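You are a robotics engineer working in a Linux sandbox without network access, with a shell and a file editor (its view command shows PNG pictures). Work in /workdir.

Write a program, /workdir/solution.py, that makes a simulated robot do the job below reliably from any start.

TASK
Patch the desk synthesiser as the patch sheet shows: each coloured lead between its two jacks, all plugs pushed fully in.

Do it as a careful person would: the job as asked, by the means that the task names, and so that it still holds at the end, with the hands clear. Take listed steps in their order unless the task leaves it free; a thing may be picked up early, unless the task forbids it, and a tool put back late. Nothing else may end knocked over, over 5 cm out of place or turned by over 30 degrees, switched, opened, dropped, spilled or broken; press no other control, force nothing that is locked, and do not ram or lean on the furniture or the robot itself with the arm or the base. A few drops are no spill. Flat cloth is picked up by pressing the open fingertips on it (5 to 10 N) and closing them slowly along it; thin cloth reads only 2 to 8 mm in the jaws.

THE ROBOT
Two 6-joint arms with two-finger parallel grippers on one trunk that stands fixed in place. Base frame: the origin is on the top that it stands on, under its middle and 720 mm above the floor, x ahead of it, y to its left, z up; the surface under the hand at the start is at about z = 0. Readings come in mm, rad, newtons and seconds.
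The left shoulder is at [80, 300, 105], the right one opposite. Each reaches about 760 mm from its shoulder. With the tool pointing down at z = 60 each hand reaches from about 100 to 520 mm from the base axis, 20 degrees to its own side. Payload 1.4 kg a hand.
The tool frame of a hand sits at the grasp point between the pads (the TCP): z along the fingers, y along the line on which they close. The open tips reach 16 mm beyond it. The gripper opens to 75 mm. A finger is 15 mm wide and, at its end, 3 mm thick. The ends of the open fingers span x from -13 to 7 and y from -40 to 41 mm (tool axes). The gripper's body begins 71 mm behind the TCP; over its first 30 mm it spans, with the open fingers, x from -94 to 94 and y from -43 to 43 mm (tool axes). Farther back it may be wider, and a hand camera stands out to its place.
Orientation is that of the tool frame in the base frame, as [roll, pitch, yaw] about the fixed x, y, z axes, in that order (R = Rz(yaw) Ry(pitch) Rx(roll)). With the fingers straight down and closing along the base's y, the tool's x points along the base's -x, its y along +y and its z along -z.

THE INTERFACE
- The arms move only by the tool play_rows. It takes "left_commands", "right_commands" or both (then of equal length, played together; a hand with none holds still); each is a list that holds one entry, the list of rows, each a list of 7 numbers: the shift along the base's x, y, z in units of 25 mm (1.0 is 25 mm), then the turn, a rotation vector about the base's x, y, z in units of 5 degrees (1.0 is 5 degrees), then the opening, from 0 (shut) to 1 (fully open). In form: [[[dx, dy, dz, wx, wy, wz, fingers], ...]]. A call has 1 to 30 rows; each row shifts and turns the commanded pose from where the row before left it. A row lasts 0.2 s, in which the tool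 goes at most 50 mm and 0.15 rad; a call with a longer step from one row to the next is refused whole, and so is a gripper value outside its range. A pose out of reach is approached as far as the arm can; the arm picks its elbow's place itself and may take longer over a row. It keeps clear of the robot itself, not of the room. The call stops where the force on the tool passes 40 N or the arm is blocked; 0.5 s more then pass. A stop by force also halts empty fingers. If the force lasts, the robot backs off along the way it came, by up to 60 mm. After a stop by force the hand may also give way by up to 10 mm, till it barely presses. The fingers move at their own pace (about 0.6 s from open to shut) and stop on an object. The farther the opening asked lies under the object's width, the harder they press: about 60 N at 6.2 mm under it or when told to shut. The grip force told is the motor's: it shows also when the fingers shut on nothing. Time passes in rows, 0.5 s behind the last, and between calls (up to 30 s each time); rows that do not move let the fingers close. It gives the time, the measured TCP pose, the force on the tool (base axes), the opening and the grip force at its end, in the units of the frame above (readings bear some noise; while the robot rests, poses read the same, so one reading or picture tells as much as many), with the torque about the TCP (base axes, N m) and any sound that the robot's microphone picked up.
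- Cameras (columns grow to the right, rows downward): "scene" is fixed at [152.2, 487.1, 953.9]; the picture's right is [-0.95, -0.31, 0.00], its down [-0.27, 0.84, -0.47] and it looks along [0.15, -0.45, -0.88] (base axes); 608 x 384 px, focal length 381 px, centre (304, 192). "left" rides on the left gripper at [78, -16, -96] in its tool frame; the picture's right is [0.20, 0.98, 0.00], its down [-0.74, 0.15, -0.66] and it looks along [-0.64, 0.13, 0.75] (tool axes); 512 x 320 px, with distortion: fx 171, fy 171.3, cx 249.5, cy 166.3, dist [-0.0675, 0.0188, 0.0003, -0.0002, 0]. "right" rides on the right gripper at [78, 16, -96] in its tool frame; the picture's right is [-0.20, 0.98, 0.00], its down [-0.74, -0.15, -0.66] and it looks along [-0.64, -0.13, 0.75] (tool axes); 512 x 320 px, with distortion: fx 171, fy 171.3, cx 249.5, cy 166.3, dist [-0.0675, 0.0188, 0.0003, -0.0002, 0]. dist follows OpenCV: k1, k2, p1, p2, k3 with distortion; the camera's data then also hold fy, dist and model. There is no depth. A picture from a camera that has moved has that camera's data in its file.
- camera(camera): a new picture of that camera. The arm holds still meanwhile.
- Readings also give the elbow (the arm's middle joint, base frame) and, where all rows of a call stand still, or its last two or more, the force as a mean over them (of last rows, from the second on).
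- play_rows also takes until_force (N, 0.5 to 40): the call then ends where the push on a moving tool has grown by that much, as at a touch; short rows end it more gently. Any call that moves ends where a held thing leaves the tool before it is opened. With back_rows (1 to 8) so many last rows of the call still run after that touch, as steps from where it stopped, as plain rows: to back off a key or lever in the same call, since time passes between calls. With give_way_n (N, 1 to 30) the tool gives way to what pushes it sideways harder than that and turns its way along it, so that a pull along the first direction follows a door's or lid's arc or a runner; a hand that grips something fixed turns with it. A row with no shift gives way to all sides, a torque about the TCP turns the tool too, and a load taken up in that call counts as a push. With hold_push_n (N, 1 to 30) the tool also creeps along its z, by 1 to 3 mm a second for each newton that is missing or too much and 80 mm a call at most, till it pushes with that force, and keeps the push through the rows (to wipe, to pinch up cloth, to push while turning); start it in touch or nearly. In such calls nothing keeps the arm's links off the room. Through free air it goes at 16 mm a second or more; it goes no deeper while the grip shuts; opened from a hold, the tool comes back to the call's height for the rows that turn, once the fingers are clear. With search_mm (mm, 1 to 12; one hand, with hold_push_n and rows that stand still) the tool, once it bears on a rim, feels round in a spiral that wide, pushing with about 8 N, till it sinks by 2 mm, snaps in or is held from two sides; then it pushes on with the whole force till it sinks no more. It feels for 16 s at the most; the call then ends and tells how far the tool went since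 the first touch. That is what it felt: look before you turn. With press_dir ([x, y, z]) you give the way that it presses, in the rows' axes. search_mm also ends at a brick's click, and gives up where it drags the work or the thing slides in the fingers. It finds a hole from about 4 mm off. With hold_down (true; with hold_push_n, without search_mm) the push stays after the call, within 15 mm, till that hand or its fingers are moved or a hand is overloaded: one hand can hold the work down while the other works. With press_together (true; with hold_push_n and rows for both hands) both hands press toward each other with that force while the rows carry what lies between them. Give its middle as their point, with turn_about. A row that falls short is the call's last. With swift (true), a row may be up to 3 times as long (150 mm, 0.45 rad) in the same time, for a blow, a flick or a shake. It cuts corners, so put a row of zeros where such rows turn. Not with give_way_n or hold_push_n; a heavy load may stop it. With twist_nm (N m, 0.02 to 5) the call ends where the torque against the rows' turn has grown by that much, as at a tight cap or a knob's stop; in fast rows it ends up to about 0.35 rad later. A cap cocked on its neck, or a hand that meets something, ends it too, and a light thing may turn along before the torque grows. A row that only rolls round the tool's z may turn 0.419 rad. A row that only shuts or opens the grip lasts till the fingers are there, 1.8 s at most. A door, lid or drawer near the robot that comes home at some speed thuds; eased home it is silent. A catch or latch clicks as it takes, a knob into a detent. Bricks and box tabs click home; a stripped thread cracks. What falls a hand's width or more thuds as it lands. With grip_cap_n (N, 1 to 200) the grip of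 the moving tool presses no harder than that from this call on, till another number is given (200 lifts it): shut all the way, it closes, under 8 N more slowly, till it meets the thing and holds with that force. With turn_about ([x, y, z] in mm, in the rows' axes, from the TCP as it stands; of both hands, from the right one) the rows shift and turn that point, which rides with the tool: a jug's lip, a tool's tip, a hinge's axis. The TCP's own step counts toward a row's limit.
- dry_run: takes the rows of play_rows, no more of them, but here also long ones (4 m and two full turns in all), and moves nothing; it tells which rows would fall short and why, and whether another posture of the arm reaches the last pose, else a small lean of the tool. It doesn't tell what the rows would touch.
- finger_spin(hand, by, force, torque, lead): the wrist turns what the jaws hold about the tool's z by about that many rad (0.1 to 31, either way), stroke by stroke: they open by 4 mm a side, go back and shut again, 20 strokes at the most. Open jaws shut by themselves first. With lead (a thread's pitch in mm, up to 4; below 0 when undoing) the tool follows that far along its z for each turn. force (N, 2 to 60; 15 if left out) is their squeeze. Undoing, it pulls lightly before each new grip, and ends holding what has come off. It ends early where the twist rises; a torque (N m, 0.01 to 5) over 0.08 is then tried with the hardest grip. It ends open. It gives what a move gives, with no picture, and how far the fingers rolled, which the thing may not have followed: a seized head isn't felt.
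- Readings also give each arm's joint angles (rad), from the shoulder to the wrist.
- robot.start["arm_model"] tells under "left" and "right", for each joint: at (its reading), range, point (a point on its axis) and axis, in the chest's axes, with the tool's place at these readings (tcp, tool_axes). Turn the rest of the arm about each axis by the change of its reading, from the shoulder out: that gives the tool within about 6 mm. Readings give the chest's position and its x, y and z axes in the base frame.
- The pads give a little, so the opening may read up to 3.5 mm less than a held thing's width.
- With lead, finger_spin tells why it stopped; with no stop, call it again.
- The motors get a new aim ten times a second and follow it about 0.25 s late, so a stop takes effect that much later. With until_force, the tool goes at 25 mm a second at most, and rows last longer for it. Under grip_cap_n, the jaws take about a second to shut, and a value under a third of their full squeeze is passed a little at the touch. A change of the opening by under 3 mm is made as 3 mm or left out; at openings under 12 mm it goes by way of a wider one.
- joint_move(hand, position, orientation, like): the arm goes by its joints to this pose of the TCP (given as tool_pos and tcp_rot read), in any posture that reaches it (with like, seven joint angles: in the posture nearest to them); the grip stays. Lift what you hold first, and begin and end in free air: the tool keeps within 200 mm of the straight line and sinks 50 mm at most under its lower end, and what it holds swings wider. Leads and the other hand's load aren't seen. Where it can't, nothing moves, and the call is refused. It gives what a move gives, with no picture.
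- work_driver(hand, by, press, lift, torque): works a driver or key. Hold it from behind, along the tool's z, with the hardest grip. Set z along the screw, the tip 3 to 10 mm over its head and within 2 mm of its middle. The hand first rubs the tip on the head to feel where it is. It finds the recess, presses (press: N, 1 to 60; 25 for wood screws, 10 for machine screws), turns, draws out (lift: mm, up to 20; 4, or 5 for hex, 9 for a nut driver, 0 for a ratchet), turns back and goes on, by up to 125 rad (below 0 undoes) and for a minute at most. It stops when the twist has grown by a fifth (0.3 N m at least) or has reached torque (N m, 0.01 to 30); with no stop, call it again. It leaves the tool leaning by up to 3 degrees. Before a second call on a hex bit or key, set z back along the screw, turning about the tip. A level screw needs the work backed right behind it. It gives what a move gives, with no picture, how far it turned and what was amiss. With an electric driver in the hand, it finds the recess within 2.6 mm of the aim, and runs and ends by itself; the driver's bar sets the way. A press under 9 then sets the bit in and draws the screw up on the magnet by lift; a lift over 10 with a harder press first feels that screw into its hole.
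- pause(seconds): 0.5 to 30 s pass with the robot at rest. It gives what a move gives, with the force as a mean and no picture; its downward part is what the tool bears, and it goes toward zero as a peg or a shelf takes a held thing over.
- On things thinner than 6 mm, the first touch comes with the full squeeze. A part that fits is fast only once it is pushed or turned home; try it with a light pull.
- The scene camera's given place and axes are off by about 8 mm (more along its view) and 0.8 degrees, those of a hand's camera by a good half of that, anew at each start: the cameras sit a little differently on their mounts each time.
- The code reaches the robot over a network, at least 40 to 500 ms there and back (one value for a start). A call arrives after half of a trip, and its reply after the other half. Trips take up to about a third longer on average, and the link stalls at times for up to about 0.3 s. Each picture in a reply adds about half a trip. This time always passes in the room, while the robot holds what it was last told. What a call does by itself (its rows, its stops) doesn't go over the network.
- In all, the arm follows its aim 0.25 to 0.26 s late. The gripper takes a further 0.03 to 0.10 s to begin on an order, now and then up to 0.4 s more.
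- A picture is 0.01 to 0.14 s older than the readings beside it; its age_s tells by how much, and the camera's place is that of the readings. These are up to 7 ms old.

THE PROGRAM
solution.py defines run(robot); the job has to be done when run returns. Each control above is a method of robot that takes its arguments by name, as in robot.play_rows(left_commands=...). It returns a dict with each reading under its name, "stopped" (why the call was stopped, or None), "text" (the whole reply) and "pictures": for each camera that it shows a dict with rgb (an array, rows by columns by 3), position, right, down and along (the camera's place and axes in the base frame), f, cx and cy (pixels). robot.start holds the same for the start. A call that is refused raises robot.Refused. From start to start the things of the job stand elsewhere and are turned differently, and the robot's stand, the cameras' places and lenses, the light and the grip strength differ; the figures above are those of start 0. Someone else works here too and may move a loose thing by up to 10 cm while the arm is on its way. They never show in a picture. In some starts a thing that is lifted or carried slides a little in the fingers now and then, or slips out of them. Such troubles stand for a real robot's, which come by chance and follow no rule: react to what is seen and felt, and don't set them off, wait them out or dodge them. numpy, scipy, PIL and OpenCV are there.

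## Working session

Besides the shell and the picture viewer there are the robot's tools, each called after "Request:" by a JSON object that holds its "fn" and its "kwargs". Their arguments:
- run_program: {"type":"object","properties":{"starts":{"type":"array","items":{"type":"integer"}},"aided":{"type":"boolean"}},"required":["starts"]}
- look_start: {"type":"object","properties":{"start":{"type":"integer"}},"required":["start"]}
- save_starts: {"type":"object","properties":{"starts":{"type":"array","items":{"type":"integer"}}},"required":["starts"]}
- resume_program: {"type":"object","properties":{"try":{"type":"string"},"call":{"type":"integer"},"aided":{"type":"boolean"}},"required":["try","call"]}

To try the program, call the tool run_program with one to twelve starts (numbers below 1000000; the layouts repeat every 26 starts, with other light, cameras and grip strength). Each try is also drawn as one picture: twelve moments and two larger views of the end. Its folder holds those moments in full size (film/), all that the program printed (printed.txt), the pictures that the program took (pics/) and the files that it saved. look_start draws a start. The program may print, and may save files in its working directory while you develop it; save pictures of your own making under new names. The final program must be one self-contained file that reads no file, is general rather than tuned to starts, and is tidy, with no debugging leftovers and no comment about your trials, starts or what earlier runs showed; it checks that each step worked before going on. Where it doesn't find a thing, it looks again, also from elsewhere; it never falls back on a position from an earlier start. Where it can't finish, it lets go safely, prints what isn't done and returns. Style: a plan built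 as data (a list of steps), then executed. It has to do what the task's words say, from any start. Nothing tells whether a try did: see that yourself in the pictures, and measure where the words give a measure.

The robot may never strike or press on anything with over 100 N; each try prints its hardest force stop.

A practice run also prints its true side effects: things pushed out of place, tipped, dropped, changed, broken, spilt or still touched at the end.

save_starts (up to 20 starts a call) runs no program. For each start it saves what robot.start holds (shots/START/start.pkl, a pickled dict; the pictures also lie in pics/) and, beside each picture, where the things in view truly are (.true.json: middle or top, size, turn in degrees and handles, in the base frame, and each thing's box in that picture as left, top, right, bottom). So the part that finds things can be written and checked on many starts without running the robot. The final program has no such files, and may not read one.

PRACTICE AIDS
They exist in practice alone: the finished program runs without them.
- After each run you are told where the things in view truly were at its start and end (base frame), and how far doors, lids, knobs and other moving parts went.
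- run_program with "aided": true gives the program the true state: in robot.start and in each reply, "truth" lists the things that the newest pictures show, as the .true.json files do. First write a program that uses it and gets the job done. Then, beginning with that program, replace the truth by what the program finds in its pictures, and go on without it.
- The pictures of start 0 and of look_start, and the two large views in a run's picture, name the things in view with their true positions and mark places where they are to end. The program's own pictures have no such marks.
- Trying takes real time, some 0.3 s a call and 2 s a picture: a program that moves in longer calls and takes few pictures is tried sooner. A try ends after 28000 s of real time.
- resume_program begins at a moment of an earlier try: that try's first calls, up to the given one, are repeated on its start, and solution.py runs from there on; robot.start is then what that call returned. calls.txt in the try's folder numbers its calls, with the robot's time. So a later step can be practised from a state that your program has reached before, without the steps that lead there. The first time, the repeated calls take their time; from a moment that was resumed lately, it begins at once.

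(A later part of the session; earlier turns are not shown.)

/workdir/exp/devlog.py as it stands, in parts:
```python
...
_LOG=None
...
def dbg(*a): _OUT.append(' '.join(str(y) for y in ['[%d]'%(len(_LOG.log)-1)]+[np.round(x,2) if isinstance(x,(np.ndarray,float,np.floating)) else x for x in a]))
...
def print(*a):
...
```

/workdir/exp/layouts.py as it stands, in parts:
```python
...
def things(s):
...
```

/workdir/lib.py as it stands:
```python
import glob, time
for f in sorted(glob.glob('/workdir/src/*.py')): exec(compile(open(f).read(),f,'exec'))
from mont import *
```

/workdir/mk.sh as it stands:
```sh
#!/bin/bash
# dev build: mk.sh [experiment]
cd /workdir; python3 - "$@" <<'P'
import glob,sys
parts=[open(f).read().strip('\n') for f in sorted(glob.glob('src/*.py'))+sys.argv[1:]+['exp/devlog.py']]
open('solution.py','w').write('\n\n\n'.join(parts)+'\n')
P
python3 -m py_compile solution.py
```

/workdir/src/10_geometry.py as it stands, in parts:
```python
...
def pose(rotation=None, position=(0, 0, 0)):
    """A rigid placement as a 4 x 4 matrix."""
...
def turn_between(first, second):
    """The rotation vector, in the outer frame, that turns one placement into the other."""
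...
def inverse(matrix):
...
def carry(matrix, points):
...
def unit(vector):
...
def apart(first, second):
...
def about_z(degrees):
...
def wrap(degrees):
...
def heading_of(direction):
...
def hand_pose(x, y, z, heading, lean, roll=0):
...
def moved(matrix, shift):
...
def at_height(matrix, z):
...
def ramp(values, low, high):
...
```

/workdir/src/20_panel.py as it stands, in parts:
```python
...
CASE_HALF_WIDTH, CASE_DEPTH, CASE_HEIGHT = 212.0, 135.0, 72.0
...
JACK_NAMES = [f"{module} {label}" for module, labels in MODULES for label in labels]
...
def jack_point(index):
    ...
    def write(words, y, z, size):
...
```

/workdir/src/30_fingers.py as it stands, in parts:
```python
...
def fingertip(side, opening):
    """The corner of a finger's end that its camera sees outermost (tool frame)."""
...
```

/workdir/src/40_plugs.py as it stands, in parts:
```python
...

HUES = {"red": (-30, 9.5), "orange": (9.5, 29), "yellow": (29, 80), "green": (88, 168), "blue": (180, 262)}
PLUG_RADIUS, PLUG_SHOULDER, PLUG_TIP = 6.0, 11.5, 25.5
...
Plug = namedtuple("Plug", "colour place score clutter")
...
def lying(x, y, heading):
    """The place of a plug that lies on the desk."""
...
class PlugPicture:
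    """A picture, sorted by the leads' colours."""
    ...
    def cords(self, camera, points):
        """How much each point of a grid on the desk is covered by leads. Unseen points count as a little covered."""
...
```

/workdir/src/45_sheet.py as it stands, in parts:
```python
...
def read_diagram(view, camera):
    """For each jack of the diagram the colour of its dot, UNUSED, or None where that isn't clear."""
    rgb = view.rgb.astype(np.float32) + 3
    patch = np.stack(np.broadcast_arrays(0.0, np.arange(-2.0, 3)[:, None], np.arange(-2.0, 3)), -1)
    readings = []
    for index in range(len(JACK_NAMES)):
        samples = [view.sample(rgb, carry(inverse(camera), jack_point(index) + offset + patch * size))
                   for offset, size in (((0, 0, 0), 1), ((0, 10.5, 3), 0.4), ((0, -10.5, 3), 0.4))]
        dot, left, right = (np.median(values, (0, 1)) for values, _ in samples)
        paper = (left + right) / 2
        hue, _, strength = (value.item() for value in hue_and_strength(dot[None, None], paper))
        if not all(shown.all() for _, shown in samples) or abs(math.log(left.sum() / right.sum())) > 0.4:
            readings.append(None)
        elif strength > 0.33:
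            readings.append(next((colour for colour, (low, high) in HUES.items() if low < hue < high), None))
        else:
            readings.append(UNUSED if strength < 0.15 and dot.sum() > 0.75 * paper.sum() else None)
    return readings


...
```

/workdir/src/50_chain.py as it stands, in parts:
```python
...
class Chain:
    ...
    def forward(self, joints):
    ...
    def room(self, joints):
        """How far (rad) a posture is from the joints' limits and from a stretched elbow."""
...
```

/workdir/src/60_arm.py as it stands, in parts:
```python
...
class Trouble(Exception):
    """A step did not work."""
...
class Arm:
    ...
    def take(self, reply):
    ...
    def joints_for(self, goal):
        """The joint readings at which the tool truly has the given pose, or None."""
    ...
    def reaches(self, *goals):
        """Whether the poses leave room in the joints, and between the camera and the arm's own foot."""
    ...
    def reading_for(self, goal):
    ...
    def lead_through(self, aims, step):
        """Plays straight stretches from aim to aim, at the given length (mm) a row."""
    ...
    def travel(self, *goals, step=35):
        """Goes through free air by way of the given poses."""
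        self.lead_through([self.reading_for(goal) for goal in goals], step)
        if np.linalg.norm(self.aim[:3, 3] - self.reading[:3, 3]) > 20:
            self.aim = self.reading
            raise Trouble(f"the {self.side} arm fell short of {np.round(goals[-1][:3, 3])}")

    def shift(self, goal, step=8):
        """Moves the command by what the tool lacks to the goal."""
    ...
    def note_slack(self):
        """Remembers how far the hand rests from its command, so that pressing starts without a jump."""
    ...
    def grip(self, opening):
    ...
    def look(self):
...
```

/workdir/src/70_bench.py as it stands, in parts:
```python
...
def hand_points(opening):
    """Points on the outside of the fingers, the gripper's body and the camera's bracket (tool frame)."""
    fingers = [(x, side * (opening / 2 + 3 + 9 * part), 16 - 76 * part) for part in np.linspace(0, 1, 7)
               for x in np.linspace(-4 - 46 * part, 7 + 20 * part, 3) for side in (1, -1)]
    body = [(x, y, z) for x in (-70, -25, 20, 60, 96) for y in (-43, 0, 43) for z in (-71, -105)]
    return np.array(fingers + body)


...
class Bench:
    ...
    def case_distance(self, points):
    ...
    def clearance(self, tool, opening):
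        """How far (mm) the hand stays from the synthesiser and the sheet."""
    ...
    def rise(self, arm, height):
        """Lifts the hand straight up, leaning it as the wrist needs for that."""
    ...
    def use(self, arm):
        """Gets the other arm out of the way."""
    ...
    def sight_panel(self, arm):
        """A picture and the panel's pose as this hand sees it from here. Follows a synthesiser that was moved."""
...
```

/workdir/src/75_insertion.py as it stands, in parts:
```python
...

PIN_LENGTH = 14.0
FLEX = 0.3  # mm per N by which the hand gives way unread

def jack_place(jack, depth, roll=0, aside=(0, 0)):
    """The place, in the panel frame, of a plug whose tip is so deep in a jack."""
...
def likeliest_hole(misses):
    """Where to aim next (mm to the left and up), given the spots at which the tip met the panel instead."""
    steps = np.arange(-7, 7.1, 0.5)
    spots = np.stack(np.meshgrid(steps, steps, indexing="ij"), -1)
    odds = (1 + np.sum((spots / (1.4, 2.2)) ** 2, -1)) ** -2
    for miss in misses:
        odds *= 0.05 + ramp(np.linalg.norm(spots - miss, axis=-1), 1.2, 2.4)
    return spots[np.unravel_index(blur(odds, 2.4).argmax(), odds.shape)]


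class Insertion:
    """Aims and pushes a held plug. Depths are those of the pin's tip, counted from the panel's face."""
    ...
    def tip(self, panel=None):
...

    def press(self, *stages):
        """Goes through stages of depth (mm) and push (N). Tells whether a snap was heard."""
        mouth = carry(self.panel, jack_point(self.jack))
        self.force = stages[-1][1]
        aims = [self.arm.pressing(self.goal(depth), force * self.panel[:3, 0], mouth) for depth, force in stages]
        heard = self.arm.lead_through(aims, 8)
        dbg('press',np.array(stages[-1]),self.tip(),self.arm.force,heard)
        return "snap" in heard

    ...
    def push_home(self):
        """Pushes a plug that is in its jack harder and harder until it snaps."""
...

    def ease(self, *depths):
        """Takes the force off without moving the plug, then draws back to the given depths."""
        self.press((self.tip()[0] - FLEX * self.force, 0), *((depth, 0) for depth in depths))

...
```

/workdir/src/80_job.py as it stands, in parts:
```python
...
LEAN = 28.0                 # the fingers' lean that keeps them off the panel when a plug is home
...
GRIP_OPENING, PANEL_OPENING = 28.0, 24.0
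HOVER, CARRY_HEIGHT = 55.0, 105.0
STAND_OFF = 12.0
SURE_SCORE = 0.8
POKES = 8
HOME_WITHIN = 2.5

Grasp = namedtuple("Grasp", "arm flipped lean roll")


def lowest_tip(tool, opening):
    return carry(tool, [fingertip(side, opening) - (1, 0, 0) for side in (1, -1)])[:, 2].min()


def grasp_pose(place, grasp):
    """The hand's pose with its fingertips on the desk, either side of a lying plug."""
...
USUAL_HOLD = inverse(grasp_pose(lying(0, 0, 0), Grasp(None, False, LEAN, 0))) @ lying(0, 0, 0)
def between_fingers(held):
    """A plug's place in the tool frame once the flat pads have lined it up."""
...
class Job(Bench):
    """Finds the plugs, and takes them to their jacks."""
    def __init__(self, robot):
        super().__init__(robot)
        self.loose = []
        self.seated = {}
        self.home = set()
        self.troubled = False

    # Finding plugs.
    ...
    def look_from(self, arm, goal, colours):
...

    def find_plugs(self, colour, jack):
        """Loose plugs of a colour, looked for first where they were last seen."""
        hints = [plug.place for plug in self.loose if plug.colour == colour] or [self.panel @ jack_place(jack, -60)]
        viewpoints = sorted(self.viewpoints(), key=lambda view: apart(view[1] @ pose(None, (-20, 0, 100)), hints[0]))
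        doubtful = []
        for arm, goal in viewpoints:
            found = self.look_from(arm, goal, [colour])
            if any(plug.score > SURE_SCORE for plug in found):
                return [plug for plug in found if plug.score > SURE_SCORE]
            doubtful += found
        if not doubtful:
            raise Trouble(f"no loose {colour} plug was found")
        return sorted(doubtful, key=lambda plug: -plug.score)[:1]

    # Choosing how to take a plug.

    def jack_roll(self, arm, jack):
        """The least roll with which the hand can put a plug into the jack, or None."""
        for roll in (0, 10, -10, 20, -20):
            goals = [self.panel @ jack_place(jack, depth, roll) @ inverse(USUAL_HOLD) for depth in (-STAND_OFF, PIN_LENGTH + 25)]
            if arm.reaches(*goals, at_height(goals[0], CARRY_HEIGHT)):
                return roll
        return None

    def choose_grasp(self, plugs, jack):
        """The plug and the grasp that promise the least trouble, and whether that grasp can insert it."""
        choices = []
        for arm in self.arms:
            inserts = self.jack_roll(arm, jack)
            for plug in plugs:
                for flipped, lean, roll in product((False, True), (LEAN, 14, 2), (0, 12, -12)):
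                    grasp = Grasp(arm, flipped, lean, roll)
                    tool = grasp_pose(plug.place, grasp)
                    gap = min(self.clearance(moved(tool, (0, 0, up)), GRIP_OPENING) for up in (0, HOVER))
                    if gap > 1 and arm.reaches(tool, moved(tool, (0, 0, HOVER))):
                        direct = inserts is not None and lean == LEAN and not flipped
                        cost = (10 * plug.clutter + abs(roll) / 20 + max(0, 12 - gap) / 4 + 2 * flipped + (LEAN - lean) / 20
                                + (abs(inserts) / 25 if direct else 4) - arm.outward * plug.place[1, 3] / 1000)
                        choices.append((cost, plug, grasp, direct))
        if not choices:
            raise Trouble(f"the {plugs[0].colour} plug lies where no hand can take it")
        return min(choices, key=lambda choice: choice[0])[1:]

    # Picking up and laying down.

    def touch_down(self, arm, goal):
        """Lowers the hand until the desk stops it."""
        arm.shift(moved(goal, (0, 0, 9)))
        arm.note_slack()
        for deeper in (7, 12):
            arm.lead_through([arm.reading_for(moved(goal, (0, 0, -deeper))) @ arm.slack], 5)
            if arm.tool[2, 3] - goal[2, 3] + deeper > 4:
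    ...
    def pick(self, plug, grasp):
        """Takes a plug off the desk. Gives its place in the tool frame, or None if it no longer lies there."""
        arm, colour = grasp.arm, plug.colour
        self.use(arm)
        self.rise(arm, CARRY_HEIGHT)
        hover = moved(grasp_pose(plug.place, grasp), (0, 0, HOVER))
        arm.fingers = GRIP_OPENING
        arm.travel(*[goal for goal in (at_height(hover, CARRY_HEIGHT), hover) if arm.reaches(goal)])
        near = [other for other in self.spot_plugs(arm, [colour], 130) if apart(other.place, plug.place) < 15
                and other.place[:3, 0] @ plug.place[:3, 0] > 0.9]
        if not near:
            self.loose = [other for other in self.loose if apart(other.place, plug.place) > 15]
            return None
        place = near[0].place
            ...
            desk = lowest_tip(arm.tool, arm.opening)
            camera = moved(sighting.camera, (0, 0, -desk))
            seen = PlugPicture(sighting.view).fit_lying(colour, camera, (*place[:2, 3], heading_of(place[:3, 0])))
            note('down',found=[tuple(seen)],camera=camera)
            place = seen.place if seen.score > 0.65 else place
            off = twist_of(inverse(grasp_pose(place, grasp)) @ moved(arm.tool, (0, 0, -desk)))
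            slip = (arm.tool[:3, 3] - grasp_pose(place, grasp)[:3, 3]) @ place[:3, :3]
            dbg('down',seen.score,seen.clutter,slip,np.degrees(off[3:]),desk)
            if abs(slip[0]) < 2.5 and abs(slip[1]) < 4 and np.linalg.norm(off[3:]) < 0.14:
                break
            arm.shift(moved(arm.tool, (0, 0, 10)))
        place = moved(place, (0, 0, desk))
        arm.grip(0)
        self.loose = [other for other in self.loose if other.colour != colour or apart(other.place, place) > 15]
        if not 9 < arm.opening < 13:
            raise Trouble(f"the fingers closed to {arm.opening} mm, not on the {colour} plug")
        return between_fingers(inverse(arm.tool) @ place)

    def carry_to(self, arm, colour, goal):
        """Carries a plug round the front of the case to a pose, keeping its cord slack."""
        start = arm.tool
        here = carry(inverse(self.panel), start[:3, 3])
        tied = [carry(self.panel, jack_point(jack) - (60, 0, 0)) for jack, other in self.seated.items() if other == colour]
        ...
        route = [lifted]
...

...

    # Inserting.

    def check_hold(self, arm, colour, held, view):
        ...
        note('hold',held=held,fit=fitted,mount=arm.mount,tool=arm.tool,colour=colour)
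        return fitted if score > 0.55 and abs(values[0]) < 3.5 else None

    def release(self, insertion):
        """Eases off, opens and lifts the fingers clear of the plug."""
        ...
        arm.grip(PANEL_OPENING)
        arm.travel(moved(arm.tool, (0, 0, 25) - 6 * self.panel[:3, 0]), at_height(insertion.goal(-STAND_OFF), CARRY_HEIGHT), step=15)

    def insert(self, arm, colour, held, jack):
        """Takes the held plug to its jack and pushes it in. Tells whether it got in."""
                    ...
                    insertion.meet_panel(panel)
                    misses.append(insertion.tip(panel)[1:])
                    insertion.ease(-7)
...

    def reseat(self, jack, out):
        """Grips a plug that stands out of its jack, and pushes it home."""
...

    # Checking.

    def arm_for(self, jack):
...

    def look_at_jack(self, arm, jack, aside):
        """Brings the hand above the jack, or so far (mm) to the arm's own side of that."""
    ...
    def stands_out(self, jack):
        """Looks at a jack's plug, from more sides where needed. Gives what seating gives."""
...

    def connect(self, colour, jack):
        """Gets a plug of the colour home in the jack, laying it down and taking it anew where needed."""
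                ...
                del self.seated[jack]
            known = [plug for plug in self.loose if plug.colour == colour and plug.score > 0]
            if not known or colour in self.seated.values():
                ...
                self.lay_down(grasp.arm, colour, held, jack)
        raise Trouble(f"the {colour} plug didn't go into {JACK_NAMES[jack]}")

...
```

```bash
cd /workdir && cp -r src src_014 && python3 - <<'P'
import re
def sub(f,a,b):
    s=open(f).read(); assert s.count(a)==1,(f,a,s.count(a)); open(f,'w').write(s.replace(a,b))
f='src/45_sheet.py'
sub(f,"> 0.4:\n","> 1:\n")
sub(f,"dot.sum() > 0.75 * paper.sum()","dot.sum() > 0.75 * min(left.sum(), right.sum())")
f='src/70_bench.py'
sub(f,'''    body = [(x, y, z) for x in (-70, -25, 20, 60, 96) for y in (-43, 0, 43) for z in (-71, -105)]
    return np.array(fingers + body)''','''    body = [(x, y, z) for x in (-70, -20, 30) for y in (-43, 0, 43) for z in (-64, -105)]
    camera = [(x, y, -100) for x in (60, 92) for y in (-26, 0, 26)]
    return np.array(fingers + body + camera)''')
sub(f,"the gripper's body and the camera's bracket","the gripper's body and the camera")
f='src/60_arm.py'
sub(f,'''        """Goes through free air by way of the given poses."""
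        self.lead_through([self.reading_for(goal) for goal in goals], step)
''','''        """Goes through free air by way of the given poses. Wide turns go the way round that the joints allow."""
        aims, joints = [self.aim], self.joints
        for goal in goals:
            aim, joints, before = self.reading_for(goal), self.joints_for(goal), joints
            if np.linalg.norm(turn_between(aims[-1], aim)) > 1.2:
                aims.append(pose(self.chain.forward((before + joints) / 2)[:3, :3], (aims[-1] + aim)[:3, 3] / 2))
            aims.append(aim)
        self.lead_through(aims[1:], step)
''')
f='src/75_insertion.py'
sub(f,'''given the spots at which the tip met the panel instead."""''','''given where the tip was aimed and came to rest in each miss."""''')
sub(f,'''    for miss in misses:
        odds *= 0.05 + ramp(np.linalg.norm(spots - miss, axis=-1), 1.2, 2.4)
''','''    for miss in misses:
        for spot, doubt in zip(miss, (0.4, 0.08)):
            odds *= doubt + (1 - doubt) * ramp(np.linalg.norm(spots - spot, axis=-1), 1.2, 2.4)
''')
f='src/80_job.py'
sub(f,"POKES = 8\n","POKES = 5\nCORD_BEND, CORD_SPAN = 150.0, 300.0  # from a plug to the bend of its cord, and to its other plug at the most\n")
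sub(f,"[fingertip(side, opening) - (1, 0, 0) for side in (1, -1)]","[fingertip(side, opening) for side in (1, -1)]")
sub(f,"if abs(slip[0]) < 2.5 and","if -3 < slip[0] < 3.5 and")
sub(f,"misses.append(insertion.tip(panel)[1:])","misses.append((insertion.aside, insertion.tip(panel)[1:]))")
sub(f,"fitted if score > 0.55 and abs(values[0]) < 3.5 else None","fitted if score > 0.6 and abs(values[0]) < 3.5 and abs(values[1]) < 1.5 else None")
sub(f,"        self.home = set()\n","        self.home = set()\n        self.tried = []\n")
s=open(f).read()
a=s.index("    def find_plugs(");b=s.index("    # Choosing how")
s=s[:a]+'''    def search(self, colour, jack):
        """Looks for a plug of the colour that can be taken, first where one was last seen. Gives the choice."""
        hints = [plug.place for plug in self.loose if plug.colour == colour] or [self.panel @ jack_place(jack, -60)]
        viewpoints = sorted(self.viewpoints(), key=lambda view: apart(view[1] @ pose(None, (-20, 0, 100)), hints[0]))
        seen = []
        for arm, goal in viewpoints:
            found = self.look_from(arm, goal, [colour])
            choice = self.choose([plug for plug in found if plug.score > SURE_SCORE], jack)
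            if choice:
                return choice
            seen += found
        choice = self.choose(seen, jack)
        if not choice:
            raise Trouble(f"no {colour} plug was found that a hand can take")
        return choice

'''+s[b:]
a=s.index("    def choose_grasp(");b=s.index("    # Picking up")
s=s[:a]+'''    def grasp_gap(self, place, grasp):
        """How far (mm) the hand stays from the case and the sheet in a grasp; 0 if the arm can't reach it."""
        poses = [moved(grasp_pose(place, grasp), (0, 0, up)) for up in (0, HOVER)]
        gap = min(self.clearance(tool, GRIP_OPENING) for tool in poses)
        return gap if gap > 1 and grasp.arm.reaches(*poses) else 0

    def choose(self, plugs, jack):
        """The plug and the grasp that promise the least trouble, or None."""
        choices = []
        for arm, plug in product(self.arms, plugs):
            jack_roll = self.jack_roll(arm, jack)
            earlier = [grasp for place, grasp in self.tried if apart(place, plug.place) < 15]
            for flipped, lean, roll in product((False, True), (LEAN, 14, 2), (0, 12, -12)):
                grasp = Grasp(arm, flipped, lean, roll)
                gap = self.grasp_gap(plug.place, grasp)
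                inserts = jack_roll is not None and lean == LEAN and not flipped
                cost = (10 * plug.clutter + 20 * max(SURE_SCORE - plug.score, 0) + len(earlier) + earlier.count(grasp)
                        + abs(roll) / 20 + max(0, 12 - gap) / 4 + 2 * flipped + (LEAN - lean) / 20
                        + (abs(jack_roll) / 25 if inserts else 4) - arm.outward * plug.place[1, 3] / 1000)
                if gap:
                    choices.append((cost, Choice(plug, grasp, inserts)))
        return min(choices, key=lambda choice: choice[0])[1] if choices else None

'''+s[b:]
s=s.replace('Grasp = namedtuple("Grasp", "arm flipped lean roll")\n','Grasp = namedtuple("Grasp", "arm flipped lean roll")\nChoice = namedtuple("Choice", "plug grasp inserts")\n')
s=s.replace('''        arm, colour = grasp.arm, plug.colour
        self.use(arm)
''','''        arm, colour = grasp.arm, plug.colour
        self.tried.append((plug.place, grasp))
        self.use(arm)
''')
s=s.replace('''        self.loose = [other for other in self.loose if other.colour != colour or apart(other.place, place) > 15]
''','''        self.loose = [other._replace(score=0) if other.colour == colour else other for other in self.loose
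                      if other.colour != colour or apart(other.place, place) > 15]
''')
a=s.index("    def carry_to(");b=s.index("    # Inserting.")
s=s[:a]+'''    def tether(self, colour):
        """Where the cord leaves the colour's other plug, if that is in a jack. Else None."""
        return next((carry(self.panel, jack_point(jack) - (50, 0, 0))
                     for jack, other in self.seated.items() if other == colour), None)

    def carry_by(self, arm, colour, route, step):
        """Carries a plug by way of those poses that the arm reaches, and to the last one in any case."""
        arm.travel(*[goal for goal in route[:-1] if arm.reaches(goal)], route[-1], step=step)
        if not 9 < arm.opening < 13:
            raise Trouble(f"the {colour} plug slipped out of the fingers")

    def lift(self, arm, plug):
        """Lifts a plug just taken. A cord that may lie on the case is hoisted until it hangs beside it."""
        colour, tether, start = plug.colour, self.tether(plug.colour), arm.tool
        slack = -plug.place[:3, 0] if tether is None else unit((tether - start[:3, 3]) * (1, 1, 0))
        lifted = moved(start, (0, 0, 45) + 8 * slack)
        self.carry_by(arm, colour, [lifted if arm.reaches(lifted) else moved(start, (0, 0, HOVER))], 12)
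        ends = [plug] + [other for other in self.loose if other.colour == colour]
        cord = np.vstack([carry(end.place, np.outer(np.arange(60, 210, 20), (-1, 0, 0))) for end in ends])
        if tether is None and self.case_distance(cord).min() < -12:
            x, y, _ = carry(inverse(self.panel), start[:3, 3])
            y = math.copysign(max(abs(y), CASE_HALF_WIDTH + 80), y)
            dbg('hoist',x,y)
            self.carry_by(arm, colour, [at_height(lifted, CARRY_HEIGHT), self.panel @ hand_pose(min(x, 90), y, 290, 0, 60),
                                        self.panel @ hand_pose(-40, y, 220, 0, 45),
                                        self.panel @ hand_pose(-55, y - math.copysign(30, y), CARRY_HEIGHT, 0, LEAN)], 18)

    def carry_to(self, arm, colour, goal):
        """Carries a plug to above a pose, round the case's corner where that is in the way."""
        start = arm.tool
        here, there = carry(inverse(self.panel), [start[:3, 3], goal[:3, 3]])
        side = CASE_HALF_WIDTH + 50
        route = [at_height(goal, CARRY_HEIGHT)]
        if here[0] > -50 and abs(there[1]) < side:
            lane = carry(self.panel, (-50, np.clip(here[1], -side, side), CARRY_HEIGHT))
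            route = [moved(at_height(start, CARRY_HEIGHT), 0.25 * (lane - start[:3, 3]) * (1, 1, 0)),
                     pose(goal[:3, :3], lane)] + route
        self.carry_by(arm, colour, route, 22)

    def laying_spots(self, here, plug):
        """Places for a held plug at which its cord trails behind it, with the heading that the cord favours."""
        tether = self.tether(plug.colour)
        bend = carry(plug.place, (-CORD_BEND, 0, 0))
        if tether is not None:
            bend = (here + tether) / 2 - CORD_BEND * self.panel[:3, 0]
        elif math.dist(bend[:2], here[:2]) > CORD_BEND:
            bend = here + CORD_BEND * unit(bend - here)
        own_y = carry(inverse(self.panel), here)[1]
        spots = []
        for x, y in product(range(-190, 111, 30), range(-330, 331, 30)):
            point = carry(self.panel, (x, y, PLUG_RADIUS))
            if (self.case_distance(point) > 65 and math.dist(point[:2], bend[:2]) > 0.6 * CORD_BEND
                    and (x < -60 or y * own_y > CASE_HALF_WIDTH ** 2)
                    and (tether is None or math.dist(point, tether) < CORD_SPAN)):
                natural = heading_of(point - bend)
                for turn in (0, 25, -25, 50, -50, 80, -80):
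                    cost = (abs(turn) / 25 + abs(wrap(natural + turn)) / 60 + math.dist(point, here) / 150
                            + sum(apart(place, pose(None, point)) < 40 for place, _ in self.tried))
                    spots.append((cost, lying(*point[:2], natural + turn), lying(*point[:2], natural)))
        return sorted(spots, key=lambda spot: spot[0])

    def lay_down(self, arm, plug, held, jack):
        """Lays a held plug on a clear spot from which a hand can take it straight to its jack."""
        takers = [Grasp(other, False, LEAN, 0) for other in self.arms if self.jack_roll(other, jack) is not None]
        usable = []
        for cost, place, natural in self.laying_spots((arm.tool @ held)[:3, 3], plug):
            tool = place @ inverse(held)
            if len(usable) == 12 or cost > 12:
                break
            if self.clearance(tool, GRIP_OPENING) > 10 and arm.reaches(tool, at_height(tool, CARRY_HEIGHT)) and any(
                    min(self.grasp_gap(place, grasp), self.grasp_gap(natural, grasp)) > 15 for grasp in takers):
                usable.append((cost, place, tool))
        if not usable:
            raise Trouble(f"there is no spot to lay the {plug.colour} plug down")
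        self.carry_to(arm, plug.colour, usable[0][2])
        sighting = arm.look()
        picture = PlugPicture(sighting.view)
        area = np.stack(np.broadcast_arrays(np.arange(-30.0, 30, 2)[:, None], np.arange(-22.0, 23, 2), -4.0), -1)
        _, place, tool = min(usable, key=lambda spot: spot[0] + 30 * picture.cords(sighting.camera, carry(spot[1], area)).mean())
        dbg('lay',place[:2,3],heading_of(place[:3,0]))
        arm.travel(at_height(tool, CARRY_HEIGHT), moved(tool, (0, 0, 25)), step=20)
        arm.shift(moved(tool, (0, 0, -1)))
        arm.grip(GRIP_OPENING)
        arm.travel(moved(tool, (0, 0, HOVER)), step=15)
        self.loose.insert(0, Plug(plug.colour, place, 0, 0))

'''+s[b:]
a=s.index("            known = [plug for plug in self.loose");b=s.index("        raise Trouble(f\"the {colour} plug didn't go into")
s=s[:a]+'''            known = [plug for plug in self.loose if plug.colour == colour and plug.score > SURE_SCORE]
            plug, grasp, inserts = self.choose(known, jack) or self.search(colour, jack)
            dbg('take',colour,plug.place[:2,3],heading_of(plug.place[:3,0]),grasp.arm.side,grasp[1:],inserts)
            held = self.pick(plug, grasp)
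            if held is not None:
                self.lift(grasp.arm, plug)
                if not (inserts and self.insert(grasp.arm, colour, held, jack)):
                    self.lay_down(grasp.arm, plug, held, jack)
'''+s[b:]
open(f,'w').write(s)
sub('src/40_plugs.py','"red": (-30, 9.5), "orange": (9.5, 29)','"red": (-30, 9), "orange": (9, 29)')
P
./mk.sh && cat exp/dry.py exp/replay.py
```

```text
def run(robot):
    import re
    a=Arm(robot,'right')
    def at(x,y,z,head,lean,roll=0): return pose(hand_axes(head,lean,roll),(x,y,z))
    a.travel(at(330,-300,120,0,20))
    first=True
    for z,lean,head,roll in ((16,28,0,0),(38,28,0,0),(90,28,0,0),(38,15,0,0),(16,5,0,0),(90,10,0,0),(38,28,0,25),(16,28,-60,0),(150,28,0,0)):
        out=[]
        for y in (-380,-340,-300,-260,-220,-180,-140,-60):
            g=at(290,y,z,head,lean,roll)
            rows=[[*((g[:3,3]-a.aim[:3,3])/25).tolist(),*(np.degrees(turn_between(a.aim,g))/5).tolist(),1.0]]+[[-6/25,0,0,0,0,0,1.0]]*29
            r=robot.dry_run(right_commands=[rows])
            if first: print(r); first=False
            m=re.search(r'rows? (\d+)',r['text'])
            out.append(290-6*(int(m.group(1))-1) if m else None)
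        print(z,lean,head,roll,out)
    r=robot.dry_run(right_commands=[[[0,0,1,0,0,0,1.0]]]); print(r)
import sys; sys.path.insert(0,'/workdir')
from lib import *
np.set_printoptions(linewidth=200,suppress=True,precision=1)
class R: pass
def replay(r):
    L=log(r); rb=R(); rb.start=L[0][2]; A={s:Arm(rb,s) for s in ('left','right')}; Q={}; panel=None
    for i,h,p in pics(L):
        a=A[h]; a.take(L[i-1][2]); v=View(p); q=Q[i]=a.joints_at(v.told@inverse(a.told_mount),a.joints)
        for k,n in L[i][2].get('notes',[]):
            if k=='cal':
                a.fits.append((q,Fit(*n['fit'])))
                if panel is None: P=v.told@inverse(n['fit'][0]); panel=pose(about_z(heading_of(P[:3,0])),(*P[:2,3],0))
            if k=='tips':
                for sd in (1,-1): a.tips.append((v,fingertip(sd,n['opening']),find_fingertip(v,a.told_mount,sd,n['opening'])))
    panel,worst=calibrate(list(A.values()),panel)
    return L,A,panel,worst,{i:(View(p),A[h].true_pose(Q[i])@A[h].mount,[k for k,n in L[i][2].get('notes',[])]) for i,h,p in pics(L)}
if __name__=='__main__':
  D={}
  for r in ('011_start9','011_start18','011_start24','010_start5'):
    t=time.time(); L,A,panel,worst,V=replay(r); print(r,twist_of(panel)*[1,1,1,57,57,57],'%.1f %.1fs'%(worst,time.time()-t)); D[r]=(panel,{i:(v.rgb,c,k) for i,(v,c,k) in V.items()})
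    for i,(v,c,k) in V.items():
        if 'survey' in k:
            TR=[t for t in L[i][2]['truth'] if 'plug' in t['name']]
            print('  ',i,*[min(((p.place[:3,3]-t['centre'])[:2] for t in TR),key=np.linalg.norm) for p in find_plugs(v,c,HUES,c[:3,3]+[90,0,0],300) if p.score>.82])
  pickle.dump(D,open('tmp/cams.pkl','wb'))
```

```bash
cd /workdir && cat > exp/offline.py <<'E'
import sys; sys.path.insert(0,'/workdir'); sys.path.insert(0,'/workdir/exp')
from lib import *
import lib
from layouts import things
class R: pass
J={'red':(0,2),'yellow':(8,1),'blue':(3,5),'green':(10,7),'orange':(11,9)}
for s in (2,6,7,10,12,24):
    rb=R(); rb.start=start(s); job=Job(rb); T=things(s)
    sy=[t for t in T if t['name']=='desk synthesiser'][0]
    job.panel=pose(about_z((sy['yaw']+180)%180-90),(*sy['centre'][:2],0))@pose(None,(-66,0,0))
    for c in J:
        P=[Plug(c,lying(*t['centre'][:2],t['yaw']+90),.95,0) for t in T if t['name']==c+' plug']
        t=time.time(); ch=job.choose(P,J[c][0]); t=time.time()-t
        cord=np.vstack([carry(e.place,np.outer(np.arange(60,210,20),(-1,0,0))) for e in P])
        print(s,c,ch and (ch.plug.place[:2,3],ch.grasp.arm.side,ch.grasp[1:],ch.inserts,round(job.grasp_gap(ch.plug.place,ch.grasp))),'cord',round(job.case_distance(cord).min()),'%.2fs'%t,[ (job.jack_roll(job.arms[0],j),job.jack_roll(job.arms[1],j)) for j in J[c]])
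        if s==24 and c=='red':
            x,y,_=carry(inverse(job.panel),ch.plug.place[:3,3]); y=max(y,292)
            print([job.arms[0].reaches(job.panel@g) for g in (hand_pose(min(x,90),y,290,0,60),hand_pose(-40,y,220,0,45),hand_pose(-55,y-30,105,0,28))])
            t=time.time(); S=job.laying_spots(ch.plug.place[:3,3],ch.plug); print(len(S),time.time()-t,[(round(a,1),b[:2,3].round(),round(heading_of(b[:3,0]))) for a,b,n in S[:5]])
E
python3 exp/offline.py
```

```text
2 red (array([526., 451.]), 'left', (False, 28.0, 0), True, 161) cord 165 0.91s [(0, None), (0, 10)]
2 yellow (array([ 503., -289.]), 'right', (False, 28.0, 0), True, 74) cord 80 0.74s [(0, 0), (0, 20)]
2 blue (array([326., 354.]), 'left', (False, 28.0, 0), True, 80) cord 145 0.74s [(0, 10), (0, 0)]
2 green (array([ 337., -347.]), 'right', (False, 28.0, 0), True, 137) cord 167 0.75s [(0, 0), (0, 0)]
2 orange (array([ 460., -425.]), 'right', (False, 28.0, 0), True, 176) cord 158 0.79s [(-10, 0), (0, 0)]
6 red (array([491., 482.]), 'left', (False, 28.0, 0), True, 120) cord 120 0.93s [(0, None), (0, 20)]
6 yellow (array([ 405., -193.]), 'right', (False, 28.0, 0), True, 30) cord 37 0.61s [(0, 0), (0, 20)]
6 blue (array([412., 386.]), 'left', (False, 28.0, -12), True, 9) cord -18 0.60s [(0, 10), (0, 0)]
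6 green (array([ 348., -274.]), 'right', (False, 28.0, 0), True, 113) cord 131 0.37s [(0, 0), (0, 0)]
6 orange (array([ 519., -343.]), 'right', (False, 28.0, 0), True, 191) cord 204 0.62s [(0, 0), (0, 0)]
7 red (array([329., 475.]), 'left', (False, 28.0, 0), False, 117) cord 123 0.82s [(None, None), (0, 20)]
7 yellow (array([ 443., -191.]), 'right', (False, 28.0, 0), True, 55) cord 71 0.66s [(0, 0), (10, 20)]
7 blue (array([429., 416.]), 'left', (False, 28.0, 0), True, 31) cord 5 0.72s [(0, 10), (0, 0)]
7 green (array([ 464., -293.]), 'right', (False, 28.0, 0), True, 150) cord 178 0.71s [(0, 0), (0, 0)]
7 orange (array([ 499., -386.]), 'right', (False, 28.0, 0), True, 236) cord 263 0.71s [(0, 0), (0, 0)]
10 red (array([530., 503.]), 'left', (False, 28.0, 0), True, 111) cord 75 0.97s [(0, None), (0, None)]
10 yellow (array([ 514., -224.]), 'right', (False, 28.0, 0), True, 73) cord 101 0.63s [(0, 0), (0, None)]
10 blue (array([341., 407.]), 'left', (False, 28.0, 0), True, 57) cord 126 0.78s [(0, 20), (0, 10)]
10 green (array([ 357., -262.]), 'right', (False, 28.0, 0), True, 89) cord 79 0.38s [(0, 0), (0, 0)]
10 orange (array([ 467., -408.]), 'right', (False, 28.0, 0), True, 244) cord 255 0.38s [(0, 0), (0, 0)]
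12 red (array([542., 456.]), 'left', (False, 28.0, 0), True, 127) cord 95 0.54s [(0, 20), (0, 10)]
12 yellow (array([ 504., -287.]), 'right', (False, 28.0, 0), True, 84) cord 109 0.41s [(0, 0), (0, 20)]
12 blue (array([289., 262.]), 'left', (False, 28.0, 0), True, 41) cord 101 0.29s [(0, 0), (0, 0)]
12 green (array([ 517., -371.]), 'right', (False, 28.0, 0), True, 167) cord 186 0.41s [(0, 0), (0, 0)]
12 orange (array([ 375., -437.]), 'right', (False, 28.0, 0), True, 218) cord 217 0.50s [(0, 0), (0, 0)]
24 red (array([539., 359.]), 'left', (False, 28.0, -12), True, 7) cord -47 0.47s [(0, 20), (0, 10)]
[True, True, True]
868 0.01862931251525879 [(1.8, array([446., 389.]), 72), (2.3, array([416., 387.]), 87), (2.4, array([446., 389.]), 47), (2.8, array([386., 386.]), 103), (2.9, array([416., 387.]), 62)]
24 yellow (array([ 334., -252.]), 'right', (False, 28.0, 0), True, 62) cord 133 0.39s [(0, 0), (0, 20)]
24 blue (array([460., 380.]), 'left', (False, 28.0, 0), True, 69) cord 75 0.40s [(0, 0), (0, 0)]
24 green (array([ 443., -324.]), 'right', (False, 28.0, 0), True, 110) cord 108 0.42s [(0, 0), (0, 0)]
24 orange (array([ 500., -416.]), 'right', (False, 28.0, 0), True, 219) cord 248 0.51s [(0, 0), (0, 0)]
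```

```bash
cd /workdir && cat > exp/off2.py <<'E'
import sys; sys.path.insert(0,'/workdir'); sys.path.insert(0,'/workdir/exp')
from lib import *
from layouts import things
class R: pass
for s in (0,26,2,28,3,29): print(s,sorted(tuple(t['centre'][:2]) for t in things(s) if t['name'] in('red plug','desk synthesiser')))
for s in (7,6):
    rb=R(); rb.start=start(s); job=Job(rb); T=things(s)
    sy=[t for t in T if t['name']=='desk synthesiser'][0]
    job.panel=pose(about_z((sy['yaw']+180)%180-90),(*sy['centre'][:2],0))@pose(None,(-66,0,0))
    print(job.panel[:2,3],carry(job.panel,jack_point(0)),job.arms[0].chain.points[0],job.arms[0].chain.limits)
    for arm in job.arms:
      for roll in range(-50,51,10):
        goals=[job.panel@jack_place(0,d,roll)@inverse(USUAL_HOLD) for d in(-12,14,39)]; goals.append(at_height(goals[0],105))
        cam=carry(goals[0]@arm.told_mount,(0,0,0))-arm.chain.points[0]
        print(arm.side,roll,[round(float(arm.chain.room(arm.joints_for(g))),2) for g in goals],round(math.hypot(*cam[:2])),round(cam[2]), None if arm.joints_for(goals[1]) is None else arm.joints_for(goals[1]).round(2))
E
python3 exp/off2.py
```

```text
0 [(513.0, 330.0), (526.0, 368.0)]
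26 [(513.0, 330.0), (526.0, 368.0)]
2 [(452.0, 38.0), (523.0, 411.0), (526.0, 451.0)]
28 [(452.0, 38.0), (523.0, 411.0), (526.0, 451.0)]
3 [(549.0, 265.0), (559.0, 304.0)]
29 [(549.0, 265.0), (559.0, 304.0)]
[285.09045071 102.54582689] [275.87932241 278.304625    30.        ] [ 60.  300.   64.1] [[-2.58309 -1.53589  0.03491 -1.53589  0.03491 -2.05949]
 [ 3.01942  2.05949  3.05433  1.53589  3.10669  2.05949]]
left -50 [0.43, 0.47, 0.51, 0.38] 54 17 [-0.64 -0.15  2.59  0.67  0.6  -0.34]
left -40 [0.39, 0.44, 0.49, 0.46] 54 22 [-0.53 -0.32  2.62  0.63  0.77 -0.2 ]
left -30 [0.38, 0.42, 0.48, 0.52] 57 26 [-0.4  -0.46  2.63  0.61  0.96 -0.09]
left -20 [0.38, 0.43, 0.49, 0.56] 61 27 [-0.23 -0.55  2.63  0.6   1.18  0.  ]
left -10 [0.39, 0.44, 0.5, 0.57] 66 27 [-0.04 -0.58  2.62  0.61  1.42  0.09]
left 0 [0.41, 0.46, 0.52, 0.56] 73 26 [ 0.16 -0.56  2.59  0.63  1.67  0.18]
left 10 [0.44, 0.49, 0.55, 0.51] 80 22 [ 0.34 -0.49  2.56  0.66  1.9   0.28]
left 20 [0.49, 0.53, 0.59, 0.45] 87 16 [ 0.49 -0.38  2.52  0.71  2.1   0.38]
left 30 [0.54, 0.58, 0.63, 0.36] 94 9 [ 0.61 -0.23  2.47  0.78  2.26  0.48]
left 40 [0.57, 0.64, 0.69, 0.26] 100 1 [ 0.7  -0.07  2.41  0.87  2.4   0.61]
left 50 [0.46, 0.55, 0.58, 0.15] 104 -8 [0.77 0.12 2.34 0.99 2.5  0.75]
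right -50 [-1.0, -1.0, -1.0, -1.0] 627 -9 None
right -40 [-1.0, -1.0, -1.0, -1.0] 622 0 None
right -30 [-1.0, -1.0, -1.0, -1.0] 616 8 None
right -20 [-1.0, -1.0, -1.0, -1.0] 608 15 None
right -10 [-1.0, -1.0, -1.0, -1.0] 599 20 None
right 0 [-1.0, -1.0, -1.0, -1.0] 589 24 None
right 10 [-1.0, -1.0, -1.0, -1.0] 579 26 None
right 20 [0.13, 0.07, -1.0, -1.0] 569 26 [1.27 1.09 0.58 0.98 1.91 1.22]
right 30 [0.36, 0.33, 0.29, 0.25] 558 25 [1.25 0.85 1.11 0.53 1.85 1.24]
right 40 [0.51, 0.48, 0.45, 0.43] 548 21 [1.23 0.74 1.41 0.19 1.79 1.27]
right 50 [0.62, 0.59, 0.56, 0.56] 539 16 [ 1.21  0.69  1.63 -0.13  1.73  1.31]
[344.36155491  87.10112142] [325.96454537 262.13697501  30.        ] [ 60. 300.  64.] [[-2.58309 -1.53589  0.03491 -1.53589  0.03491 -2.05949]
 [ 3.01942  2.05949  3.05433  1.53589  3.10669  2.05949]]
left -50 [0.4, 0.46, 0.54, 0.6] 105 17 [-0.44 -0.13  2.59  0.31  0.65  0.08]
left -40 [0.4, 0.47, 0.55, 0.62] 108 22 [-0.34 -0.23  2.58  0.35  0.85  0.11]
left -30 [0.42, 0.49, 0.57, 0.65] 112 26 [-0.22 -0.31  2.56  0.39  1.06  0.15]
left -20 [0.45, 0.52, 0.6, 0.69] 117 28 [-0.08 -0.35  2.53  0.44  1.28  0.19]
left -10 [0.49, 0.56, 0.63, 0.72] 123 27 [ 0.06 -0.35  2.49  0.48  1.5   0.23]
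left 0 [0.54, 0.6, 0.68, 0.68] 129 26 [ 0.21 -0.31  2.45  0.53  1.72  0.28]
left 10 [0.59, 0.65, 0.72, 0.62] 136 22 [ 0.34 -0.23  2.4   0.58  1.92  0.33]
left 20 [0.65, 0.71, 0.78, 0.55] 142 16 [ 0.45 -0.13  2.34  0.65  2.1   0.39]
left 30 [0.72, 0.78, 0.84, 0.45] 148 10 [ 0.55 -0.01  2.28  0.74  2.26  0.47]
left 40 [0.62, 0.69, 0.71, 0.34] 153 1 [0.62 0.13 2.2  0.84 2.4  0.56]
left 50 [0.48, 0.55, 0.58, 0.21] 157 -8 [0.68 0.29 2.12 0.98 2.52 0.68]
right -50 [-1.0, -1.0, -1.0, -1.0] 609 -9 None
right -40 [-1.0, -1.0, -1.0, -1.0] 604 0 None
right -30 [-1.0, -1.0, -1.0, -1.0] 598 8 None
right -20 [-1.0, -1.0, -1.0, -1.0] 590 15 None
right -10 [-1.0, -1.0, -1.0, -1.0] 581 21 None
right 0 [-1.0, -1.0, -1.0, -1.0] 572 25 None
right 10 [-1.0, -1.0, -1.0, -1.0] 562 27 None
right 20 [0.18, 0.09, -1.0, -1.0] 552 27 [1.16 1.07 0.63 0.91 1.84 1.07]
right 30 [0.38, 0.33, 0.26, 0.27] 542 25 [1.14 0.86 1.1  0.5  1.75 1.1 ]
right 40 [0.51, 0.47, 0.42, 0.43] 532 22 [1.11 0.75 1.38 0.18 1.66 1.15]
right 50 [0.61, 0.57, 0.53, 0.55] 523 16 [ 1.09  0.71  1.59 -0.13  1.58  1.21]
```

```bash
cd /workdir && python3 - <<'P'
def sub(f,a,b):
    s=open(f).read(); assert s.count(a)==1,(f,a,s.count(a)); open(f,'w').write(s.replace(a,b))
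f='src/75_insertion.py'
sub(f,'''    def press(self, *stages):''','''    def clear_of(self, tool):
        """The hand's pose with the open fingers drawn off the plug."""
        return moved(tool, (self.panel @ jack_place(self.jack, 0, self.roll))[:3, :3] @ (-6, 0, 25))

    def press(self, *stages):''')
sub(f,'''    def ease(self, *depths):''','''    def pull_out(self):
        """Pulls harder and harder until the plug is out. Tells whether it came."""
        for force in (8, 14, 20):
            self.press((self.tip()[0] - 4, -force))
            if self.tip()[0] < 3:
                self.press((-STAND_OFF, 0))
                return True
        return False

    def ease(self, *depths):''')
sub(f,"PIN_LENGTH = 14.0\n","PIN_LENGTH, STAND_OFF = 14.0, 12.0\n")
f='src/80_job.py'
sub(f,"STAND_OFF = 12.0\n","")
sub(f,"(0, 10, -10, 20, -20):","(0, 10, -10, 20, -20, 30, -30):")
sub(f,'"plug grasp inserts"','"plug grasp jack"')
sub(f,'''    def grasp_gap(self''','''    def jack_for(self, arm, jack):
        """Where an arm takes a plug: to its jack, else to a spare one for the other arm to take over, else None."""
        if self.jack_roll(arm, jack) is not None:
            return jack
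        taken = set(self.seated).union(*self.patch.values())
        spares = sorted(set(range(len(JACK_NAMES))) - taken, key=lambda spare: abs(spare - jack))
        return next((spare for spare in spares if all(self.jack_roll(other, spare) is not None for other in self.arms)), None)

    def grasp_gap(self''')
sub(f,'''            jack_roll = self.jack_roll(arm, jack)
''','''            target = self.jack_for(arm, jack)
            detour = abs(self.jack_roll(arm, jack)) / 25 if target == jack else 3
''')
sub(f,"inserts = jack_roll is not None and lean","inserts = target is not None and lean")
sub(f,"(abs(jack_roll) / 25 if inserts else 4)","(detour if inserts else 5)")
sub(f,"Choice(plug, grasp, inserts)","Choice(plug, grasp, target if inserts else None)")
sub(f,"for other in self.arms if self.jack_roll(other, jack) is not None]\n        usable","for other in self.arms if self.jack_for(other, jack) is not None]\n        usable")
sub(f,'''        start = arm.tool
        here, there''','''        self.rise(arm, 65)
        start = arm.tool
        here, there''')
sub(f,"moved(arm.tool, (0, 0, 25) - 6 * self.panel[:3, 0]), at_height","insertion.clear_of(arm.tool), at_height")
s=open(f).read()
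a=s.index("    def reseat(");b=s.index("    # Checking.")
s=s[:a]+'''    def grip_in_jack(self, arm, jack, out):
        """Grips the plug that stands so far (mm) out of a jack."""
        insertion = Insertion(arm, USUAL_HOLD, jack, self.jack_roll(arm, jack), self.panel)
        self.look_at_jack(arm, jack, 0)
        _, insertion.panel = self.sight_panel(arm)
        arm.travel(insertion.clear_of(insertion.goal(PIN_LENGTH - out)), step=15)
        _, insertion.panel = self.sight_panel(arm)
        for _ in range(2):
            arm.shift(insertion.goal(PIN_LENGTH - out))
        arm.grip(0)
        arm.note_slack()
        _, insertion.panel = self.sight_panel(arm)
        insertion.held = between_fingers(inverse(arm.tool) @ insertion.panel @ jack_place(jack, PIN_LENGTH - out))
        dbg('gripped',arm.opening,insertion.held[:3,3],USUAL_HOLD[:3,3])
        if not 9 < arm.opening < 13:
            self.release(insertion)
            raise Trouble(f"the fingers missed the plug in {JACK_NAMES[jack]}")
        return insertion

    def reseat(self, jack, out):
        """Pushes home a plug that stands out of its jack."""
        insertion = self.grip_in_jack(self.arm_for(jack), jack, out)
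        insertion.push_home()
        self.release(insertion)

    def unplug(self, arm, jack, out):
        """Takes a plug out of a jack. Gives its place in the tool frame."""
        insertion = self.grip_in_jack(arm, jack, out)
        if not insertion.pull_out():
            self.release(insertion)
            raise Trouble(f"the plug didn't come out of {JACK_NAMES[jack]}")
        del self.seated[jack]
        self.home.discard(jack)
        return insertion.held

'''+s[b:]
a=s.index("    def connect(");b=s.index("        raise Trouble(f\"the {colour} plug didn't go into")
s=s[:a]+'''    def fetch(self, colour, jack):
        """Takes a plug off the desk and puts it into a jack, or else lays it down where it is easier to take."""
        known = [plug for plug in self.loose if plug.colour == colour and plug.score > SURE_SCORE]
        plug, grasp, target = self.choose(known, jack) or self.search(colour, jack)
        dbg('take',colour,plug.place[:2,3],heading_of(plug.place[:3,0]),grasp.arm.side,grasp[1:],target)
        held = self.pick(plug, grasp)
        if held is not None:
            self.lift(grasp.arm, plug)
            if target is None or not self.insert(grasp.arm, colour, held, target):
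                self.lay_down(grasp.arm, plug, held, jack)

    def take_over(self, spare, out, jack):
        """Moves a plug from a spare jack to its own."""
        arm, colour = self.arm_for(jack), self.seated[spare]
        held = self.unplug(arm, spare, out)
        plug = Plug(colour, arm.tool @ held, 0, 0)
        if not self.insert(arm, colour, held, jack):
            self.lay_down(arm, plug, held, jack)

    def connect(self, colour, jack):
        """Looks and acts in turn until a plug of the colour is seen to be home in the jack."""
        for _ in range(8):
            spares = [other for other in self.seated if self.seated[other] == colour and other not in self.patch[colour]]
            now = next((other for other in [jack] + spares if other in self.seated), None)
            out = math.inf if now is None else self.stands_out(now)
            if out == math.inf:
                self.seated.pop(now, None)
                self.fetch(colour, jack)
            elif now != jack:
                self.take_over(now, out or 0, jack)
            elif out is None or out > HOME_WITHIN:
                self.reseat(jack, out or 0)
            else:
                self.home.add(jack)
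                return
'''+s[b:]
open(f,'w').write(s)
P
./mk.sh
```

```text
(no output)
```

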